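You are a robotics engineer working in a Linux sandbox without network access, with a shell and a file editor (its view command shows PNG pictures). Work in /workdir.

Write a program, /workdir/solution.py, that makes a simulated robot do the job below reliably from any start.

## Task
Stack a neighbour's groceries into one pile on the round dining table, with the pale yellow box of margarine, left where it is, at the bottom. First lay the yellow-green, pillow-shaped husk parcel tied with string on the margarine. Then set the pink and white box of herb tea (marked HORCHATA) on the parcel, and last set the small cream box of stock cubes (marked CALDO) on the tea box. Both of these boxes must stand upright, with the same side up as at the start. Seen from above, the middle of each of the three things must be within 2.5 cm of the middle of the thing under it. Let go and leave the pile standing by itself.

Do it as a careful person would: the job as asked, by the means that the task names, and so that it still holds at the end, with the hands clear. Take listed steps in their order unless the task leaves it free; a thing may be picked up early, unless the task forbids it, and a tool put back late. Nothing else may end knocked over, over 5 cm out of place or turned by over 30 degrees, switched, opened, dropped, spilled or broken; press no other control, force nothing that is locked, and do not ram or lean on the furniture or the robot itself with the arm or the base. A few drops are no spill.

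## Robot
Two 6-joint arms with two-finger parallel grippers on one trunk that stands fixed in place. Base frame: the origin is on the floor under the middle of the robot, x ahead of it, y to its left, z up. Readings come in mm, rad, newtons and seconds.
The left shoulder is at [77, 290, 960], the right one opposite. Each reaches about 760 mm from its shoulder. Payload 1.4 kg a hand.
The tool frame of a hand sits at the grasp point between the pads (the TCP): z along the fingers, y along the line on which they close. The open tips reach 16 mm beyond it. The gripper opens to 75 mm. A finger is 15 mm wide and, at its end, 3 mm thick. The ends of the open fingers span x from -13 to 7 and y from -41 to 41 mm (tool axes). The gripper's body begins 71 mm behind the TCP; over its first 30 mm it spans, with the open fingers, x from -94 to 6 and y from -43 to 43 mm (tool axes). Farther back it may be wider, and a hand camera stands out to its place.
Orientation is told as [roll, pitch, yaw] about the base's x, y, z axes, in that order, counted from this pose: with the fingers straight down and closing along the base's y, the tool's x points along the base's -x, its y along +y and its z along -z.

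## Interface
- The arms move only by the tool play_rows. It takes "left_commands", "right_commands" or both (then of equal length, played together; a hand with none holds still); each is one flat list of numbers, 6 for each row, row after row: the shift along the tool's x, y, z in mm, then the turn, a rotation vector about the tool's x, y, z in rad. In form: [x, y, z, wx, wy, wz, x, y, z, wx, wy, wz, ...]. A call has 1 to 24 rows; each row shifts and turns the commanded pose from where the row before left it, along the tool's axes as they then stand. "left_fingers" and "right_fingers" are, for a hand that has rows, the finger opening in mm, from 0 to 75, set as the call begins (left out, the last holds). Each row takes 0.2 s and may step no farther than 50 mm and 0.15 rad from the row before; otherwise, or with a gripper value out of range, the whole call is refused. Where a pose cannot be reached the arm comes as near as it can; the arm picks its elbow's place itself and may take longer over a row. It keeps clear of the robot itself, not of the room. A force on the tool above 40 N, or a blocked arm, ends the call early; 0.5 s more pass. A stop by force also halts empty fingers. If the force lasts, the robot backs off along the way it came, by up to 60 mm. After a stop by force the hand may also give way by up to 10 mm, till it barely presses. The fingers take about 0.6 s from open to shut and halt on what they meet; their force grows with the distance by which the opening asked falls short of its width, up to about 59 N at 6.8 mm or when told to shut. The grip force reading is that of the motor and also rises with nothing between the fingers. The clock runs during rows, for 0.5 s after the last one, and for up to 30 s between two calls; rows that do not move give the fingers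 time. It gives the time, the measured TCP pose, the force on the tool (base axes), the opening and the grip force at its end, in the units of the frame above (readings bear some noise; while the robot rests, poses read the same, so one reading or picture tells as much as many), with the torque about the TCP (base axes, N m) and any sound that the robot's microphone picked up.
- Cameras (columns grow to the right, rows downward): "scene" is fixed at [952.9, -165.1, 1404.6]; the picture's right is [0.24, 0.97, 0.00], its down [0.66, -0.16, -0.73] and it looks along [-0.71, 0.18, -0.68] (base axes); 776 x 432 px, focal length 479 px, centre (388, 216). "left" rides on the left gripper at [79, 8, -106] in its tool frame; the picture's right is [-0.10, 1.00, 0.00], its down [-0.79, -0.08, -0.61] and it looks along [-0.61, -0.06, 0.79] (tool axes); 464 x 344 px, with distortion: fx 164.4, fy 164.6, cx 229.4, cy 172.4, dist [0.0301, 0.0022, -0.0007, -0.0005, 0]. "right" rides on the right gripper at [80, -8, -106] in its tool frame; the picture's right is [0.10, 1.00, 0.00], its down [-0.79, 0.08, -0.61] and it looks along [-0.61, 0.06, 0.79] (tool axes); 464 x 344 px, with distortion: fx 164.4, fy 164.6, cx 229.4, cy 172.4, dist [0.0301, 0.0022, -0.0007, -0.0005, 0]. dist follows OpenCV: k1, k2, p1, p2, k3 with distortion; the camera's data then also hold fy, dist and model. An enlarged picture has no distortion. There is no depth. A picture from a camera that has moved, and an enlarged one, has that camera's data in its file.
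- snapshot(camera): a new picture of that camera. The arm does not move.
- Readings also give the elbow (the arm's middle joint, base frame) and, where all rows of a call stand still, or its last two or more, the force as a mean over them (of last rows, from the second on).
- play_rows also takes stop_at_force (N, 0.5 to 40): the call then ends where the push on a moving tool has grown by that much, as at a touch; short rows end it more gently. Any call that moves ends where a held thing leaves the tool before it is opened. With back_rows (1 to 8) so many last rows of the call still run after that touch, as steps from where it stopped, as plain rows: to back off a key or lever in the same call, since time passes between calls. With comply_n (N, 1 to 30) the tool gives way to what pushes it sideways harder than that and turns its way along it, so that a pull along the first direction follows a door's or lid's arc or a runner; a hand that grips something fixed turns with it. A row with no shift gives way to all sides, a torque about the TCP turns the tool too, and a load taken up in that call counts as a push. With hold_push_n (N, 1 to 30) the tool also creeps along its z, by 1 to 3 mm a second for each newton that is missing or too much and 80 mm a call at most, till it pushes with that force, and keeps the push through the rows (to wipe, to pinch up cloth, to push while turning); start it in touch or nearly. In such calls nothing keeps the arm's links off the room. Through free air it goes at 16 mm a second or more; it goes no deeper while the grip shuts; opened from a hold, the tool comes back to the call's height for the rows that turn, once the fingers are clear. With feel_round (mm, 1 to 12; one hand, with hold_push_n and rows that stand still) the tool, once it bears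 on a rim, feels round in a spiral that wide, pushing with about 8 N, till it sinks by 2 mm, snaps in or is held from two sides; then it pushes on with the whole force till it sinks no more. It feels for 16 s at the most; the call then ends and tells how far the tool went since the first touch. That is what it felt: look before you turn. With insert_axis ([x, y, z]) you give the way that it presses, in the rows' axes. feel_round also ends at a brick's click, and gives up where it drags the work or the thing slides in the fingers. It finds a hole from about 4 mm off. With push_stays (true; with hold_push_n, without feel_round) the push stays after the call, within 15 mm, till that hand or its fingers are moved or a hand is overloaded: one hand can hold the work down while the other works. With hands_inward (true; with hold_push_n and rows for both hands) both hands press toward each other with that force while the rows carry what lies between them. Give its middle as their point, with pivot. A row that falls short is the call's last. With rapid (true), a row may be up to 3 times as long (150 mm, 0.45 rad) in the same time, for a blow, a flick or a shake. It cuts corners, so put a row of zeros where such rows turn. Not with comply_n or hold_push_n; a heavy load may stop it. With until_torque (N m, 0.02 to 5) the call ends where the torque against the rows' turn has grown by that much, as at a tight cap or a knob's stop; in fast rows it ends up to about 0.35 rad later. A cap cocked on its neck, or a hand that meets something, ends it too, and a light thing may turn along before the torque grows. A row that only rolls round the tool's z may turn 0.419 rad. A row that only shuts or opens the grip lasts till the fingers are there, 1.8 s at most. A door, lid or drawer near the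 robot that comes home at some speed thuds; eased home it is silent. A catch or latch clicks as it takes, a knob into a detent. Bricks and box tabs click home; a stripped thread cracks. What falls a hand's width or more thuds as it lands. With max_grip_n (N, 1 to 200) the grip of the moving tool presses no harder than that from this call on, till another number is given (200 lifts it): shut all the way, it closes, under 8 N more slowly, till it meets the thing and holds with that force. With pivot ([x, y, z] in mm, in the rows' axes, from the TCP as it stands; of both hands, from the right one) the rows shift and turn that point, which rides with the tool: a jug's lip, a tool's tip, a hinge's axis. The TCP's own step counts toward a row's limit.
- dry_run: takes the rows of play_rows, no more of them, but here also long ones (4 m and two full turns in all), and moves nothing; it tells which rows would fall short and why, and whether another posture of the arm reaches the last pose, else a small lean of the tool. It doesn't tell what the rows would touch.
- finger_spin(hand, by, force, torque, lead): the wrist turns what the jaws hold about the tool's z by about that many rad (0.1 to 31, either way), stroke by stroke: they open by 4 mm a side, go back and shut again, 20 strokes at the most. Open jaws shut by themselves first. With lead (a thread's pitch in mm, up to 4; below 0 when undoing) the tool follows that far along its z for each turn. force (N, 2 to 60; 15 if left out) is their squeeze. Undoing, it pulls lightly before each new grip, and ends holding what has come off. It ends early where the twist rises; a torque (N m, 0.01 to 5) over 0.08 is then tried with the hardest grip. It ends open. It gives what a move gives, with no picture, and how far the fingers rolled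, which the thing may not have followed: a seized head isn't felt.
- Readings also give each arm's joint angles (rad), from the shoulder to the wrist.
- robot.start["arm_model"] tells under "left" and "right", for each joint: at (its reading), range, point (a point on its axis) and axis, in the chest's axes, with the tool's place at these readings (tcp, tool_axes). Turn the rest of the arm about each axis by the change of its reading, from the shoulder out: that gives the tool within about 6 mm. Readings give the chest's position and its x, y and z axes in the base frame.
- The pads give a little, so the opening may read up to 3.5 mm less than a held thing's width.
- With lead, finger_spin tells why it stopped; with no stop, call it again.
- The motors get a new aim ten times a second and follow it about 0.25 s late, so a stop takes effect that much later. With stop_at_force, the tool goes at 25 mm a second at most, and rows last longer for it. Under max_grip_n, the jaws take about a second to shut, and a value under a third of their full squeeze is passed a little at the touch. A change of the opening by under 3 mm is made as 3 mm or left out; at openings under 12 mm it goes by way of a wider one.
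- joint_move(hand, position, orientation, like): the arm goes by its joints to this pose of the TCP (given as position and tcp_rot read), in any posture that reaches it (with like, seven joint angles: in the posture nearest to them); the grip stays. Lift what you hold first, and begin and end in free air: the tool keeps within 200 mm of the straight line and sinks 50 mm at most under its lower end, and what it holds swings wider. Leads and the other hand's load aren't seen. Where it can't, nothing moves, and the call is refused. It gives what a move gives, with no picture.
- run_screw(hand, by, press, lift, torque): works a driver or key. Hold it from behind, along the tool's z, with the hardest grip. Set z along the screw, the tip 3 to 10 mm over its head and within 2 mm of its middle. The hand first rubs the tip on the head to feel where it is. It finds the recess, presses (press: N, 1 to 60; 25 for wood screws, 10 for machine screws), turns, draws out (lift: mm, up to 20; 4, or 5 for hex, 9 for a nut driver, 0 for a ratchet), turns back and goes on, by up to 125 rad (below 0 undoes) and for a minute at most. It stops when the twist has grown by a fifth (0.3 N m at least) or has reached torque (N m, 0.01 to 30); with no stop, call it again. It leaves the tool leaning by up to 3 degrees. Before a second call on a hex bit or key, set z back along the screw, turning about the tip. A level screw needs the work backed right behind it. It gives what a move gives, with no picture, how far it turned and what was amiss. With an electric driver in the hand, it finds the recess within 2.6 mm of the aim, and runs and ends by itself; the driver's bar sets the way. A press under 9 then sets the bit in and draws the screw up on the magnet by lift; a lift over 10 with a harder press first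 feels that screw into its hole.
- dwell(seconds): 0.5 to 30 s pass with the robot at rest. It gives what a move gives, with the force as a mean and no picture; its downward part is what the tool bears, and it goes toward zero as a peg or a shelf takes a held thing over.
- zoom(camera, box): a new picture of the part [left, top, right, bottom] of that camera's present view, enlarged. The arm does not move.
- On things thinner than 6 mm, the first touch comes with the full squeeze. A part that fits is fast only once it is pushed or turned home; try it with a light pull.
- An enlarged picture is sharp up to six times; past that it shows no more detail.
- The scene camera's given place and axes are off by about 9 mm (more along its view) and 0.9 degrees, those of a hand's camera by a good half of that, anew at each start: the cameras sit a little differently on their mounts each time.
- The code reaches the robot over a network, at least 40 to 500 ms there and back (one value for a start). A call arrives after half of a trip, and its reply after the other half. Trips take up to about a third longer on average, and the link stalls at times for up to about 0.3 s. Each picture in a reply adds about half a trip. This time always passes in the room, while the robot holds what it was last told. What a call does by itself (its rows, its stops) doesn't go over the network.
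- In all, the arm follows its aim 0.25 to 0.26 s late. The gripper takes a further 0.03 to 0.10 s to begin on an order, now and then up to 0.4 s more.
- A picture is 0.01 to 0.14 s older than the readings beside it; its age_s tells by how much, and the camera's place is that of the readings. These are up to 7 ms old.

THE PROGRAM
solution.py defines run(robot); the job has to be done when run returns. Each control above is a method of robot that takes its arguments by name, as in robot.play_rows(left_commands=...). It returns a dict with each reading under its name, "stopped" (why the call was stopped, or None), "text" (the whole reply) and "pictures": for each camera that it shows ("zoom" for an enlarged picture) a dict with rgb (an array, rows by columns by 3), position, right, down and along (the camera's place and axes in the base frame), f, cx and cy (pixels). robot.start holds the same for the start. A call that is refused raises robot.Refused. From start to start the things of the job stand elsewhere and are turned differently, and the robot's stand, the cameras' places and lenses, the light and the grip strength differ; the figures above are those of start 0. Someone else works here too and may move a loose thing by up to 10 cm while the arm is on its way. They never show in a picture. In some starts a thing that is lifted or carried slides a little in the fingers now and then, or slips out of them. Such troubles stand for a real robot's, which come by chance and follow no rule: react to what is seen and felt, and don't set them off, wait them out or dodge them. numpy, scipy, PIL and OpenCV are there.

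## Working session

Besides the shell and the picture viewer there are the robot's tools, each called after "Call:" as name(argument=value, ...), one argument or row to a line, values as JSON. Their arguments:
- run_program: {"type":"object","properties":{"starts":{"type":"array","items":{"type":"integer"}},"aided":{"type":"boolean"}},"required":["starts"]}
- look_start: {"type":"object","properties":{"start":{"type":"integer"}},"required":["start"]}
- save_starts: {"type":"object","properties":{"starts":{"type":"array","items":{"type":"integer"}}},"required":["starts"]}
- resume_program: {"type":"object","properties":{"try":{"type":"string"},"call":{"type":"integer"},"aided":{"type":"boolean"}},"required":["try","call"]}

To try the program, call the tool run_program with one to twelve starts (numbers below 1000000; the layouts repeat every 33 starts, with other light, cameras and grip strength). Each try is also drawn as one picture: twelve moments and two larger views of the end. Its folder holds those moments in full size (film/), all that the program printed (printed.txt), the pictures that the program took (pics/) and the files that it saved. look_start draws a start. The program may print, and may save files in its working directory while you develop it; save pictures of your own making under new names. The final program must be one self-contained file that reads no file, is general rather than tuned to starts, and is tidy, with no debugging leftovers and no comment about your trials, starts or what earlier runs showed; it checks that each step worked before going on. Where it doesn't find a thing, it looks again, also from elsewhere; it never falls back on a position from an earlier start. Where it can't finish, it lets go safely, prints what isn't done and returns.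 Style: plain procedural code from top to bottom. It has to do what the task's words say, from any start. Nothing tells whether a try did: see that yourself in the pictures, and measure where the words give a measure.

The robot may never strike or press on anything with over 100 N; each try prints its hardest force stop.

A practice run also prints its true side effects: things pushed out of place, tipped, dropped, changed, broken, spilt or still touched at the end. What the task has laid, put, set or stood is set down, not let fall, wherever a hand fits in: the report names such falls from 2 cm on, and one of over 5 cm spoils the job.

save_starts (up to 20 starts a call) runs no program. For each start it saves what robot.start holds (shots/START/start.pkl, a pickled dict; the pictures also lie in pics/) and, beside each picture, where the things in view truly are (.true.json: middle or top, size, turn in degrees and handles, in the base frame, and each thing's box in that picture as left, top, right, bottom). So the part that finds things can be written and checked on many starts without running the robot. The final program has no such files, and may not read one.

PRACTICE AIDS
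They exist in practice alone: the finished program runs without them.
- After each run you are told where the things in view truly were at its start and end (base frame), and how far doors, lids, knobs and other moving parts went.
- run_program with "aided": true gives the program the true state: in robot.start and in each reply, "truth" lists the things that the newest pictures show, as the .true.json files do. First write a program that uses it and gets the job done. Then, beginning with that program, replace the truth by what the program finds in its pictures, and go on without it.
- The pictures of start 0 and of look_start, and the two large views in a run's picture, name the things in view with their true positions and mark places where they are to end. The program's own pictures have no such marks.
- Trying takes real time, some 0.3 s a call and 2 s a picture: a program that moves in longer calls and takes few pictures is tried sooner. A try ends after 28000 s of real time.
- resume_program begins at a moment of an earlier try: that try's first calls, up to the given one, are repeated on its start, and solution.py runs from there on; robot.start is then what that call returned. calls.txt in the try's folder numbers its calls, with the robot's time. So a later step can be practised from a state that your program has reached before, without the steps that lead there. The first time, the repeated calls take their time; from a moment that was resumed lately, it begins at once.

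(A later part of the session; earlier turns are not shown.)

```bash
cd /workdir && cat src/e_move.py src/f_sight.py
```

```text
# ---------------------------------------------------------------- moving

class Setback(Exception):
    """A step did not go as planned."""


def take_readings(job, reply):
    for hand, arm in job["arms"].items():
        arm.update(read=read_pose(reply, hand), opening=reply[hand + "_gripper_width"],
                   borne=reply[hand + "_ft_force"][2])


def tool_pose(arm):
    """Where the tool truly is: its reading, corrected by what its camera saw last."""
    return frame(arm["twist"] @ arm["read"][:3, :3], arm["read"][:3, 3] + arm["shift"])


def as_read(arm, tool):
    return frame(arm["twist"].T @ tool[..., :3, :3], tool[..., :3, 3] - arm["shift"])


def play(job, arm, rows, **options):
    try:
        reply = job["robot"].play_rows(**{arm["hand"] + "_commands": np.ravel(rows).tolist()}, **options)
    except job["robot"].Refused as refusal:
        raise Setback(f"a move was refused: {refusal}")
    take_readings(job, reply)
    if arm["holds"] and arm["opening"] < width_in(arm["holds"], arm["grip"]) - 10:
        name, arm["holds"] = arm["holds"], None
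        raise Setback(f"the {name} slipped out of the fingers")
    if reply["stopped"]:
        raise Setback(f"the {arm['hand']} arm was stopped: {reply['stopped']}")


def set_fingers(job, arm, opening, **options):
    play(job, arm, np.zeros((3, 6)), **{arm["hand"] + "_fingers": float(opening)}, **options)


def follow(job, arm, waypoints, stride):
    """Move through poses by at most stride mm a row, starting and ending gently; stop if the arm strays."""
    path = [arm["read"]] + [as_read(arm, pose) for pose in waypoints]
    legs = [step_of(inv(a) @ b) for a, b in zip(path, path[1:])]
    marks = np.cumsum([0] + [max(np.linalg.norm(leg[:3]), 5 * np.linalg.norm(leg[3:]), 1e-3) for leg in legs])
    count = int(marks[-1] / stride) + 3
    ramp = np.minimum(np.minimum(np.arange(1, count + 1), np.arange(count, 0, -1)), 3)
    poses = [path[0]]
    for mark in np.cumsum(ramp) / ramp.sum() * marks[-1]:
        i = min(np.searchsorted(marks, mark), len(legs)) - 1
        poses.append(path[i] @ nudge(legs[i] * (mark - marks[i]) / (marks[i + 1] - marks[i])))
    rows = np.array([step_of(inv(a) @ b) for a, b in zip(poses, poses[1:])]) * np.repeat([1, np.pi / 180], 3)
    for part in np.array_split(np.arange(count), count // 23 + 1):
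        play(job, arm, np.r_[rows[part], np.zeros((1, 6))])
        if distance(arm["read"], poses[part[-1] + 1]) > 18:
            return


def settle(job, arm, goal, tolerance, tries=4):
    """Go straight to a pose and correct what the soft joints leave over; returns the distance left."""
    for _ in range(tries):
        left = step_of(inv(tool_pose(arm)) @ goal)
        if np.linalg.norm(left[:3]) < tolerance and np.linalg.norm(left[3:]) < tolerance:
            break
        follow(job, arm, [goal], 12)
    return distance(goal, tool_pose(arm))


def feel_down(job, arm, poses):
    """Go slowly down through some poses; False as soon as the hand lands on something."""
    for pose in poses:
        follow(job, arm, [pose], 6)
        if arm["borne"] > 4.5 and distance(tool_pose(arm), pose) > 9:
            return False
    return True


def swing_terms(arm, tool):
    """A tool pose as its swing about the arm's base, its radius, height, and yaw, pitch and roll."""
    x, y = tool[:2, 3] - arm["base"][:2]
    swing = np.degrees(np.arctan2(y, x))
    attitude = Rotation.from_matrix(turn("z", -swing) @ tool[:3, :3] @ FINGERS_DOWN)
    return np.array([swing, np.hypot(x, y), tool[2, 3], *attitude.as_euler("ZYX", degrees=True)])


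def swept_poses(arm, start, goal, detours):
    """Poses on a swing from start to goal; a detour is (share of the way, lift, pull inward, tilt outward)."""
    first, last = swing_terms(arm, start), swing_terms(arm, goal)
    terms = first + detours[:, :1] * (last - first)
    swings = turn("z", terms[:, :1])
    positions = (arm["base"] * [1, 1, 0] + swings[:, :, 0] * (terms[:, 1:2] - detours[:, 2:3])
                 + UP * (terms[:, 2:3] + detours[:, 1:2]))
    return frame(swings @ turn("y", -detours[:, 3:]) @ turn("ZYX", terms[:, 3:]) @ FINGERS_DOWN, positions)


def route(arm, goal, things):
    """A short way to a pose, or to just above it, within reach and clear of everything: poses, room at each."""
    start, balls = tool_pose(arm), hand_balls(arm["opening"])
    if arm["holds"]:
        balls = np.r_[balls, load_balls(arm["holds"], arm["grip"])]
    way = np.abs(swing_terms(arm, goal) - swing_terms(arm, start)) / [3.5, 30, 30, 12, 12, 12]
    axes = np.linspace(0, 1, int(way.max()) + 2), np.arange(0, 230, 15), np.arange(-30, 91, 30), np.arange(0, 37, 12)
    detours = np.stack(np.meshgrid(*axes, indexing="ij"), -1)
    nodes, detours = np.arange(detours[..., 0].size).reshape(detours.shape[:-1]), detours.reshape(-1, 4)
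    poses = swept_poses(arm, start, goal, detours)
    room, margin = clearance(poses, balls, things), reach_margin(arm, as_read(arm, poses))
    risk = 100 * shortfall(room, TRAVEL_GAP) ** 2 + 100 * shortfall(margin, 25) ** 2
    marks = np.c_[poses[:, :3, 3], 100 * poses[:, :3, 2], 60 * poses[:, :3, 1]]
    sides = ((slice(None), slice(None)), (slice(1, None), slice(-1)), (slice(-1), slice(1, None)))
    a, b = np.hstack([[nodes[part].ravel() for part in zip(*step)] for step in itertools.product(sides, repeat=4)])
    weights = (np.linalg.norm(marks[a] - marks[b], axis=1) + 0.1) * (1 + (risk[a] + risk[b]) / 2)
    _, before = dijkstra(coo_matrix((weights, (a, b))), indices=nodes[0, 0, 1, 0], return_predecessors=True)
    ends = nodes[-1, :, 1, 0]
    path = [ends[(axes[1] + 10 * risk[ends]).argmin()]]
    while before[path[0]] >= 0:
        path.insert(0, before[path[0]])
    if room[path].min() < min(room[path[0]], 8) - 5 or margin[path].min() < min(margin[path[0]], 0) - 5:
        raise Setback(f"the {arm['hand']} arm has no clear way")
    detours = detours[path]
    detours[1:-1] = (detours[:-2] + 2 * detours[1:-1] + detours[2:]) / 4
    return swept_poses(arm, start, goal, detours), room[path]


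def travel(job, arm, goal):
    """Take the hand and its load to a pose, or as near above it as is safe; it first gets clear."""
    for _ in range(3):
        poses, room = route(arm, goal, job["things"])
        clear = (room > 0.6 * TRAVEL_GAP).argmax()
        if 0 < clear < len(poses) - 1:
            follow(job, arm, poses[1:clear + 1], 12)
            if settle(job, arm, poses[clear], 10, 2) > 20:
                continue
        follow(job, arm, poses[min(clear + 1, len(poses) - 1):], 22 if arm["holds"] else 30)
        if distance(tool_pose(arm), poses[-1]) < 30:
            settle(job, arm, poses[-1], 8, 3)
            return
    raise Setback(f"the {arm['hand']} arm did not get where it should")


def overhead(arm, swing, radius, height, tilt):
    """A pose of a hand, swung about its arm's base and with the fingers tilted outward."""
    R = turn("z", swing)
    return frame(R @ turn("y", -tilt) @ FINGERS_DOWN, arm["base"] * [1, 1, 0] + R @ [radius, 0, TABLE_Z + height])


def park(job, but=None):
    """Hold the hands high and near their shoulders, out of the way."""
    for hand, arm in job["arms"].items():
        goal = overhead(arm, PARKING_SWING[hand], 250, 240, 12)
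        if arm is not but and np.abs(goal - tool_pose(arm)).max() > 30:
            travel(job, arm, goal)


# ---------------------------------------------------------------- the hand cameras

def hand_view(job, arm):
    """A new picture of a hand's camera; it also tells the tool's present reading."""
    view = make_view(job["robot"].snapshot(camera=arm["hand"])["pictures"][arm["hand"]])
    arm["read"] = view["pose"] @ inv(arm["nominal"])
    view["pose"], arm["view"] = tool_pose(arm) @ arm["mount"], view
    return view


def calibrate_mount(arm, view):
    """Find how a camera sits on its hand from where it sees the open fingers."""
    points, tangents = [], []
    for a, b in zip(FINGER_EDGE, FINGER_EDGE[1:]):
        count = max(2, int(np.linalg.norm(b - a) / 2))
        points += [a + (i + 0.5) / count * (b - a) for i in range(count)]
        tangents += [unit(b - a)] * count
    fingers = [np.r_[part, np.multiply(part, [1, -1, 1])] for part in (points, tangents)]
    fit = align(dict(view, pose=arm["nominal"]), [(np.eye(4), *fingers, np.zeros(6))], arm["nominal"],
                [4, 4, 5, 0.35, 0.35, 0.35])
    arm["mount"] = inv(fit["common"]) @ arm["nominal"]


def hand_and_load(arm, tool):
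    load = [solid(arm["holds"], tool @ arm["grip"])] if arm["holds"] else []
    return hand_solids(tool, arm["opening"]) + load


def bodies_in(view, job, solids, least_share):
    """The known things that a view shows enough of, with how far each may be from its pose."""
    things, bodies = job["things"], {}
    for name, pose in things.items():
        points, tangents, share = visible_outline(view, name, pose, solids + solids_of(things, name))
        if share > least_share:
            upright = np.abs(pose[2, :3])
            bodies[name] = pose, points, tangents, job["doubt"][name] * np.r_[1 - upright, 0.6 * upright].round(2)
    return bodies


def locate_hand(job, arm, view, spreads):
    """Where a hand must be for its camera to see the things as it does, and each one's fit and pose."""
    tool = tool_pose(arm)
    for shift, twist in spreads:
        view["pose"] = tool @ arm["mount"]
        bodies = bodies_in(view, job, hand_and_load(arm, tool), 0.15)
        if not bodies:
            return tool, {}, {}
        fit = align(view, list(bodies.values()), frame(p=tool[:3, 3]), [shift] * 3 + [twist] * 3, 3000 + 600 * shift)
        tool = inv(fit["common"]) @ tool
    return tool, dict(zip(bodies, fit["support"])), dict(zip(bodies, fit["poses"]))


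def locate_load(arm, view):
    """Find how the held thing lies in the fingers now; it may have slid down or swung between them."""
    view, fingers = dict(view, pose=arm["mount"]), hand_solids(np.eye(4), arm["opening"])
    results = [(FAIR_FIT, arm["grip"])]
    for slide, swing in ((0, 2), (0, 6), (8, 5), (16, 5), (24, 5)):
        grip, support = frame(p=-slide * tool_pose(arm)[2, :3]) @ arm["grip"], 0.0
        for spread in ([2.5, 0.7, 2.5, 0.7, swing, 0.7], [1, 0.5, 1, 0.5, 1, 0.5]):
            points, tangents, share = visible_outline(view, arm["holds"], grip, fingers)
            if share > 0:
                fit = align(view, [(grip, points, tangents, np.zeros(6))], np.eye(4), spread, 1500)
                grip, support = fit["common"] @ grip, fit["support"][0]
        change = np.linalg.norm(step_of(grip @ inv(arm["grip"])))
        results.append((support - 0.01 * min(change, 8) - 0.002 * change, grip))
    support, arm["grip"] = max(results, key=lambda result: result[0])
    return support


def look(job, arm, spreads, name, least):
    """Correct a hand's reading by its camera; False if the named thing should show but fits too poorly.

    A poor fit is checked with a second picture.
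    """
    for _ in range(2):
        view = hand_view(job, arm)
        if arm["holds"]:
            locate_load(arm, view)
        tool, fits, poses = locate_hand(job, arm, view, spreads)
        as_expected = fits.get(name, 1.0) > least
        if as_expected and max(fits.values(), default=0) > max(least, FAIR_FIT):
            arm["twist"], arm["shift"] = tool[:3, :3] @ arm["read"][:3, :3].T, (tool - arm["read"])[:3, 3]
            view["pose"] = tool @ arm["mount"]
            for other in fits:
                if fits[other] > GOOD_FIT:
                    job["things"][other], job["doubt"][other] = poses[other], SURE
                    job["checked"].add(other)
            break
    return as_expected
```

```bash
cd /workdir && cat src/g_survey.py src/h_plan.py
```

```text
# ---------------------------------------------------------------- the scene camera

def scene_view(job, around=None):
    """A new picture of the scene camera, enlarged round the given points if there are any."""
    robot, picture = job["robot"], None
    if around is not None:
        spots = project(job["scene"], around)
        rows, columns = job["scene"]["rgb"].shape[:2]
        box = np.clip(np.r_[spots.min(0), spots.max(0)], 0, [columns, rows, columns, rows]).astype(int)
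        if (box[2:] - box[:2]).min() > 30:
            picture = robot.zoom(camera="scene", box=box.tolist())["pictures"]["zoom"]
    view = make_view(picture or robot.snapshot(camera="scene")["pictures"]["scene"])
    view["pose"] = job["scene_error"] @ view["pose"]
    view["cast"] = job["scene"]["cast"]
    return view


def robot_solids(job):
    arms = [part for arm in job["arms"].values() for part in arm_solids(arm, tool_pose(arm), arm["opening"])]
    return arms + [place(STAND[0], corners(STAND[1]))]


def carried_by(things, name):
    """The things that rest on a thing."""
    return [other for other, pose in things.items()
            if abs(foot_of(other, pose) - top_of(name, things[name])) < 8
            and box_distance(pose[:3, 3] * [1, 1, 0] + things[name][2, 3] * UP, things[name], SIZE[name]) < 10]


def read_print(job, view, name, solids):
    """Add what a view shows to the evidence for which side of a box is its top, and swap it if need be."""
    things = job["things"]
    if name in BOXES:
        cover = solids + solids_of(things, name)
        evidence = job["top_seen"][name] - np.diff(print_matches(view, name, things[name], cover))[0]
        job["top_seen"][name] = abs(evidence)
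        if evidence < 0:
            things[name] = things[name] @ frame(RESTS[3])


def confirm(job, view, spread):
    """Fit the known things to a scene picture, and count those as lost that are plainly not there."""
    things, doubt, checked, solids = job["things"], job["doubt"], job["checked"], robot_solids(job)
    for name, (pose, points, tangents, _) in bodies_in(view, job, solids, 0.3).items():
        if doubt[name] > SURE:
            fit = align(view, [(pose, points, tangents, np.zeros(6))], frame(p=pose[:3, 3]),
                        doubt[name] * np.array([1, 1, 0, 0, 0, 0.6]), 2000)
            if fit["support"][0] > FAIR_FIT:
                things[name] = fit["common"] @ pose
    for _ in range(2):
        bodies = bodies_in(view, job, solids, 0.3)
        if not bodies:
            return
        fit = refine(view, list(bodies.values()), view["pose"], spread, np.zeros(6))
        if max(fit["support"]) > GOOD_FIT:
            view["pose"] = inv(fit["common"]) @ view["pose"]
            job["scene_error"] = inv(fit["common"]) @ job["scene_error"]
            things.update(zip(bodies, fit["poses"]))
    for name in sorted(things, key=lambda name: -things[name][2, 3]):
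        above = carried_by(things, name)
        support, share = own_support(view, name, things[name], things, solids)
        if share > 0.3 and support > 0.9 * GOOD_FIT or checked.intersection(above):
            checked.add(name)
            doubt[name] = SURE
            read_print(job, view, name, solids)
        elif share > 0.3 and name not in checked and not above:
            job["lost"][name] = things.pop(name)


def strike_off(job, name):
    """Forget where a thing was thought to be, and distrust that place in later searches."""
    job["refuted"].append((name, job["things"].pop(name)))
    job["lost"].pop(name, None)


def find_missing(job, view, solids, least_likeness):
    """Search a picture for the things whose place isn't known, fallen over too; True if it shows any."""
    things, known = job["things"], len(job["things"])

    def merit(likeness, pose):
        likeness -= 0.2 * sum(other == name and alike(pose, wrong) for other, wrong in job["refuted"])
        if likeness > least_likeness and name in BOXES:
            likeness += 0.25 * max(print_matches(view, name, pose, solids + solids_of(things)))
        return likeness - 0.08 * (not is_upright(pose)) - 0.08 * (rest is None)

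    for name in [name for name in ("parcel", "margarine", "tea", "cubes") if name not in things]:
        best, found = least_likeness, None
        for rest in [*RESTS[:3 if name in BOXES and job["begun"] else 1], None]:
            if best < 0.85 and (rest is not None or name in job["handled"]):
                for likeness, pose in search(view, name, rest, job["floor"], things, solids):
                    if merit(likeness, pose) > best:
                        best, found = merit(likeness, pose), pose
        if found is not None:
            things[name], job["doubt"][name] = found, UNSURE
            job["top_seen"][name] = 0.15 * is_upright(found) if job["begun"] else np.inf
    return len(things) > known


def scan_scene(job):
    """Check the things, lost ones too, in the scene camera's pictures, and search for those still missing."""
    things = job["things"]

    def close_up(margin):
        if not things:
            return scene_view(job)
        return scene_view(job, np.concatenate([place(things[name], corners(np.add(SIZE[name], [margin, margin, 20])))
                                               for name in things]))

    steady, unknown = [1, 1, 1, 0.1, 0.1, 0.1], [9, 9, 14, 0.6, 0.6, 0.6]
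    recalled = {name: pose for name, pose in job["lost"].items() if name not in things}
    things.update(recalled)
    job["doubt"].update(dict.fromkeys(recalled, UNSURE))
    if things:
        confirm(job, close_up(50), steady)
    for name in set(recalled) - job["checked"]:
        things.pop(name, None)
    for margin, least_likeness in ((None, 0.66), (260, 0.55), (None, 0.55)):
        if len(things) < len(PILE):
            if find_missing(job, close_up(margin) if margin else scene_view(job), robot_solids(job), least_likeness):
                confirm(job, close_up(50), steady if job["scene_set"] else unknown)
    job["scene_set"] |= len(things) > 2


def in_sight(view, places, solids):
    """Which places a view shows, with some room round them."""
    around = places[:, None] + grid(np.zeros(3), 30, 30)
    return (in_picture(view, project(view, around)) & ~hidden(view["pose"][:3, 3], around, solids)).all(1)


def best_lookout(job, places, interest):
    """The arm and the pose from which a hand's camera best sees the places of interest, and which it sees."""
    things, lookouts = job["things"], []
    for arm in job["arms"].values():
        for swing, radius, tilt in np.random.default_rng().uniform([-70, 250, 0], [70, 560, 35], (80, 3)):
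            tool = overhead(arm, swing, radius, 210, tilt)
            if reach_margin(arm, as_read(arm, tool)) > 25 and clearance(tool, hand_balls(OPEN), things) > TRAVEL_GAP:
                view = dict(arm["view"], pose=tool @ arm["mount"])
                seen = in_sight(view, places, hand_and_load(arm, tool) + solids_of(things))
                gain = seen @ (interest / np.linalg.norm(places - view["pose"][:3, 3], axis=1) ** 2)
                lookouts.append((gain, arm, tool, seen))
    return max(lookouts, key=lambda lookout: lookout[0])[1:]


def look_round(job, arm):
    """With a hand's camera, strike off the things that plainly aren't there, and search for those missing."""
    things = job["things"]
    look(job, arm, WIDE, None, GOOD_FIT)
    view, solids = hand_view(job, arm), hand_and_load(arm, tool_pose(arm))
    fits = {name: own_support(view, name, pose, things, solids) for name, pose in things.items()}
    if any(support > GOOD_FIT for support, _ in fits.values()):
        job["sights"].append((view, covered_by(view, solids)))
        for name, (support, share) in fits.items():
            if share > 0.6 and support < 0.2 and not carried_by(things, name):
                strike_off(job, name)
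    if find_missing(job, view, solids, 0.55):
        look(job, arm, NEAR, None, GOOD_FIT)


def survey(job):
    """Look with the scene camera and, while a thing's place is in doubt, from lookouts with the hands' cameras."""
    things, places = job["things"], job["floor"][::50] + 25 * UP
    park(job)
    job["checked"].clear()
    scan_scene(job)
    unseen = 1 - 0.7 * in_sight(job["scene"], places, robot_solids(job) + solids_of(things))
    for _ in range(MOST_LOOKOUTS):
        suspected = [things[name][:3, 3] if name in things else job["mishap"]
                     for name in PILE if name not in things or job["doubt"][name] > SURE]
        if not suspected:
            break
        arm, tool, seen = best_lookout(job, places, unseen * np.exp(-(cdist(places, suspected).min(1) / 200) ** 2))
        unseen[seen] *= 0.3
        park(job, but=arm)
        travel(job, arm, tool)
        look_round(job, arm)
        scan_scene(job)
    park(job)


def free_spots(job):
    """Points on bare parts of the table, well inside its rim and apart from the things."""
    view, things = scene_view(job), job["things"]
    covered = covered_by(view, robot_solids(job))
    if not job["table"]:
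        job["table"] = find_table([(view, covered), *job["sights"]], things)
    middle, radius = job["table"]
    job["floor"] = job["floor"][np.linalg.norm(job["floor"] - middle, axis=1) < radius + 20]
    spots = grid(middle, radius - 85, 15)
    around = project(view, spots[:, None] + grid(np.zeros(3), 75, 15))
    usable = (in_picture(view, around) & ~sample(covered | (view["brightness"] > 0.55), around)).mean(1) > 0.95
    for name, pose in things.items():
        usable &= box_distance(spots, pose, SIZE[name]) > 85
    spots, chosen = spots[usable], []
    while len(spots) and len(chosen) < 10:
        chosen.append(spots[np.linalg.norm(spots - WORK_AREA + [80, 0, 0], axis=1).argmin()])
        spots = spots[np.linalg.norm(spots - chosen[-1], axis=1) > 55]
    return chosen


# ---------------------------------------------------------------- planning

def backed(tool, gap):
    """A tool pose drawn back along the fingers."""
    return tool @ frame(p=np.multiply.outer(gap, -UP))


def grasps(name, pose, axis):
    """Ways to take a thing across a level axis: grasps and holds, its width between the fingers, and costs.

    A grasp is the tool's pose in the thing's frame before the fingers shut, a hold the one after.
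    They differ where the hand leans sideways to reach farther, since the thing then lines up with the fingers.
    """
    across, up = np.eye(3)[axis], rest_of(pose)[2]
    axes = np.column_stack([np.cross(across, up), across, up])
    length, width, height = SIZE[name] @ np.abs(axes)
    depths = np.arange(min(GRIP_DEPTH[name], height - 15), 9, -8)
    ways = itertools.product((0, 180), range(-55, 61, 5), (0, -9, 9, -18, 18), (0, -0.15, 0.15, -0.3, 0.3), depths)
    flip, tilt, lean, along, depth = np.array([way for way in ways if way[2] == 0 or way[1] % 15 == 0]).T
    pads = frame(turn("ZY", np.c_[flip, -tilt]) @ FINGERS_DOWN, np.c_[along * length, 0 * along, height / 2 - depth])
    holds, sunk, slope = pads @ frame(p=(2, 0, -6)), depth + 10, np.sin(np.radians(np.abs(lean)))
    pivots = frame(p=np.outer((height - sunk) / 2, UP))
    leaning = pivots @ frame(turn("x", lean[:, None])) @ inv(pivots)
    costs = (((tilt - 25) / 25) ** 2 + 2 * (along * length / 15) ** 2 + ((depths[0] - depth) / 8) ** 2
             + 18 * (width > 65) + 1.2 * np.abs(lean) + HOPELESS * (sunk + slope * OPEN / 2 > height))
    return frame(axes) @ leaning @ holds, frame(axes) @ holds, width * np.cos(np.radians(lean)) + sunk * slope, costs


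def next_turns(pose):
    """The holds, in a fallen box's frame, from which it can be given its next quarter turn."""
    up = rest_of(pose)[2]
    tops = [UP] if up[0] else np.array([[1, 0, 0], [-1, 0, 0]])
    return frame([np.column_stack([unit(top - up), np.cross(top, up), -unit(top + up)]) for top in tops])


def strain(arm, tools):
    """The cost of working at tool poses near an arm's limits, nearly flat, or like one that has failed."""
    margins = [reach_margin(arm, as_read(arm, T)) for T in (tools, raised(tools, 45), backed(tools, 80))]
    failures = sum(np.linalg.norm((tools - failed) * [60, 60, 60, 1], axis=(-2, -1)) < 25 for failed in arm["failed"])
    return 20 * shortfall(np.min(margins, 0), 25) + 30 * shortfall(-tools[..., 2, 2], 0.65) + 8 * failures


def crowding(tools, opening, things):
    """The cost of having little room to bring a hand to tool poses along its fingers."""
    approach = backed(tools[..., None, :, :], np.array([0, 25, 50]))
    return 20 * shortfall(clearance(approach, hand_balls(opening), things).min(-1), 14)


def release_opening(name, hold):
    return min(OPEN, width_in(name, inv(hold)) + 25)


def landings(name, site, things):
    """A thing's poses on a site, and their costs; a site is the thing to stand on, or a pose of any heading."""
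    yaws, costs = np.arange(0, 360, 10.0), np.zeros(36)
    if isinstance(site, str):
        below = things[site]
        heading = turn("z", np.degrees(np.arctan2(below[1, 0], below[0, 0])))
        site, costs = standing(name, heading, [*below[:2, 3], top_of(site, below)]), 0.5 * np.sin(np.radians(yaws)) ** 2
    return frame(turn("z", yaws[:, None]) @ site[:3, :3], site[:3, 3]), costs


def plan_landing(arm, name, hold, site, things):
    """The cheapest pose in which to leave a thing on a site, and its cost."""
    goals, costs = landings(name, site, things)
    beside = {other: pose for other, pose in things.items()
              if other != name and top_of(other, pose) > foot_of(name, goals[0]) + 1}
    hands = backed((goals @ hold)[:, None], np.array([0, 40]))
    room = np.minimum(clearance(hands, hand_balls(release_opening(name, hold)), beside).min(1),
                      clearance(goals, load_balls(name, np.eye(4)), beside))
    costs = costs + strain(arm, goals @ hold) + 20 * shortfall(room, 14)
    if not is_upright(goals[0]):
        turns = raised(goals[:, None] @ next_turns(goals[0]), 8)
        costs += np.minimum((strain(arm, turns) + crowding(turns, OPEN, beside)).min(1), 20)
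    return {"goal": goals[costs.argmin()], "cost": costs.min()}


def pick_ups(name, things):
    """All ways to take a thing where it lies: grasps, holds, openings of the fingers, and costs."""
    start, others = things[name], {other: pose for other, pose in things.items() if other != name}
    balls, ways = hand_balls(OPEN), []
    for axis, width in enumerate(SIZE[name]):
        if width < OPEN and rest_of(start)[2, axis] == 0:
            tools, holds, spans, costs = grasps(name, start, axis)
            costs += 20 * shortfall(clearance(start @ tools, balls[balls[:, 3] > 0], {name: start}), 6)
            openings = np.unique(np.minimum(OPEN, width + np.array([9, 14, 20, 28])))
            squeeze = np.array([crowding(start @ tools, opening, others) + 20 * shortfall(opening - spans, 16)
                                + HOPELESS * (opening - spans < 4) + 0.01 * (OPEN - opening) for opening in openings])
            ways.append((tools, holds, openings[squeeze.argmin(0)], costs + squeeze.min(0)))
    tools, holds, openings, costs = map(np.concatenate, zip(*ways))
    return tools, holds, openings, costs + 10 * HOPELESS * len(carried_by(things, name))


def plan_moves(arms, name, sites, things):
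    """For each of the sites, the cheapest way to take a thing and to leave it there."""
    tools, holds, openings, costs = pick_ups(name, things)
    plans = [[] for _ in sites]
    for arm in arms:
        taking = costs + strain(arm, things[name] @ tools)
        fair = np.flatnonzero(taking <= max(taking.min(), HOPELESS))
        for site, choices in zip(sites, plans):
            ends = landings(name, site, things)[0] @ holds[fair, None]
            leaving = strain(arm, ends).min(1) + 20 * shortfall(clearance(ends[:, 0], hand_balls(OPEN), {}), 14)
            for i in fair[np.argsort(taking[fair] + leaving)[:12]]:
                landing = plan_landing(arm, name, holds[i], site, things)
                choices.append({"arm": arm, "name": name, "site": site, "grasp": tools[i], "hold": holds[i],
                                "opening": openings[i], "goal": landing["goal"], "cost": taking[i] + landing["cost"]})
    return [min(choices, key=lambda plan: plan["cost"]) for choices in plans]


def left_to_do(job):
    """The things that aren't set down on the pile as they should be yet, each with the one it belongs on."""
    things, pairs = job["things"], list(zip(PILE[1:], PILE))
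    while pairs and all(name in things for name in pairs[0]):
        name, below = pairs[0]
        centred = np.linalg.norm((things[name] - things[below])[:2, 3]) < WELL_CENTRED
        rests = is_upright(things[name]) and name in carried_by(things, below)
        if not (centred and rests and job["handled"].get(name) == below):
            break
        pairs.pop(0)
    return pairs


def plan_pile(arms, pairs, things):
    """Plans for setting things on each other, in the order of the pairs."""
    things, plans = dict(things), []
    for name, below in pairs:
        plans += plan_moves(arms, name, [below], things)
        things[name] = plans[-1]["goal"]
    return plans


def plan_stacking(arms, pairs, things, spots):
    """Plan the next step of the pile, or else to put a thing aside if that makes the rest much easier."""
    direct = plan_pile(arms, pairs, things)
    best, least = direct[0], sum(plan["cost"] for plan in direct)
    if max(plan["cost"] for plan in direct) > 6:
        for name, _ in pairs:
            asides = plan_moves(arms, name, [standing(name, RESTS[0], spot) for spot in spots], things)
            for aside in sorted(asides, key=lambda plan: plan["cost"])[:4]:
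                rest = plan_pile(arms, pairs, {**things, name: aside["goal"]})
                total = 3 + aside["cost"] + sum(plan["cost"] for plan in rest)
                if total < least:
                    best, least = aside, total
    return best


def plan_righting(arms, name, things, spots):
    """Plan the move that best brings a fallen thing nearer to standing upright, a quarter turn at a time."""
    def merit(plan):
        turns_left = 0 if is_upright(plan["goal"]) else 1 if abs(plan["goal"][2, 0]) > 0.5 else 2
        return plan["cost"] + 35 * turns_left

    rests = [rest for rest in RESTS if rest[2] @ rest_of(things[name])[2] > -0.5]
    sites = [standing(name, rest, spot) for rest in rests for spot in spots]
    return min(plan_moves(arms, name, sites, things), key=merit, default={"name": name, "cost": np.inf})


def plans_for_room(arms, name, things, spots):
    """Plans for putting aside the things that crowd a thing; the margarine stays."""
    plans = []
    for other in PILE[1:]:
        if other != name and gap_between(name, things[name], {other: things[other]}) < 40:
            plans += plan_moves(arms, other, [standing(other, rest_of(things[other]), spot) for spot in spots], things)
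    return plans


def next_move(job):
    """What to do next: right a fallen thing or go on with the pile, and make room if that can't be done."""
    arms, things, spots = job["arms"].values(), job["things"], job["spots"]
    plans = [plan_righting(arms, name, things, spots) for name in things if not is_upright(things[name])]
    plans = plans or [plan_stacking(arms, left_to_do(job), things, spots)]
    name = plans[0]["name"]
    if min(plan["cost"] for plan in plans) > HOPELESS:
        plans += plans_for_room(arms, name, things, spots)
    best = min(plans, key=lambda plan: plan["cost"])
    if best["cost"] > HOPELESS:
        strike_off(job, name)
        raise Setback(f"there is no safe way to move the {name}")
    return best
```

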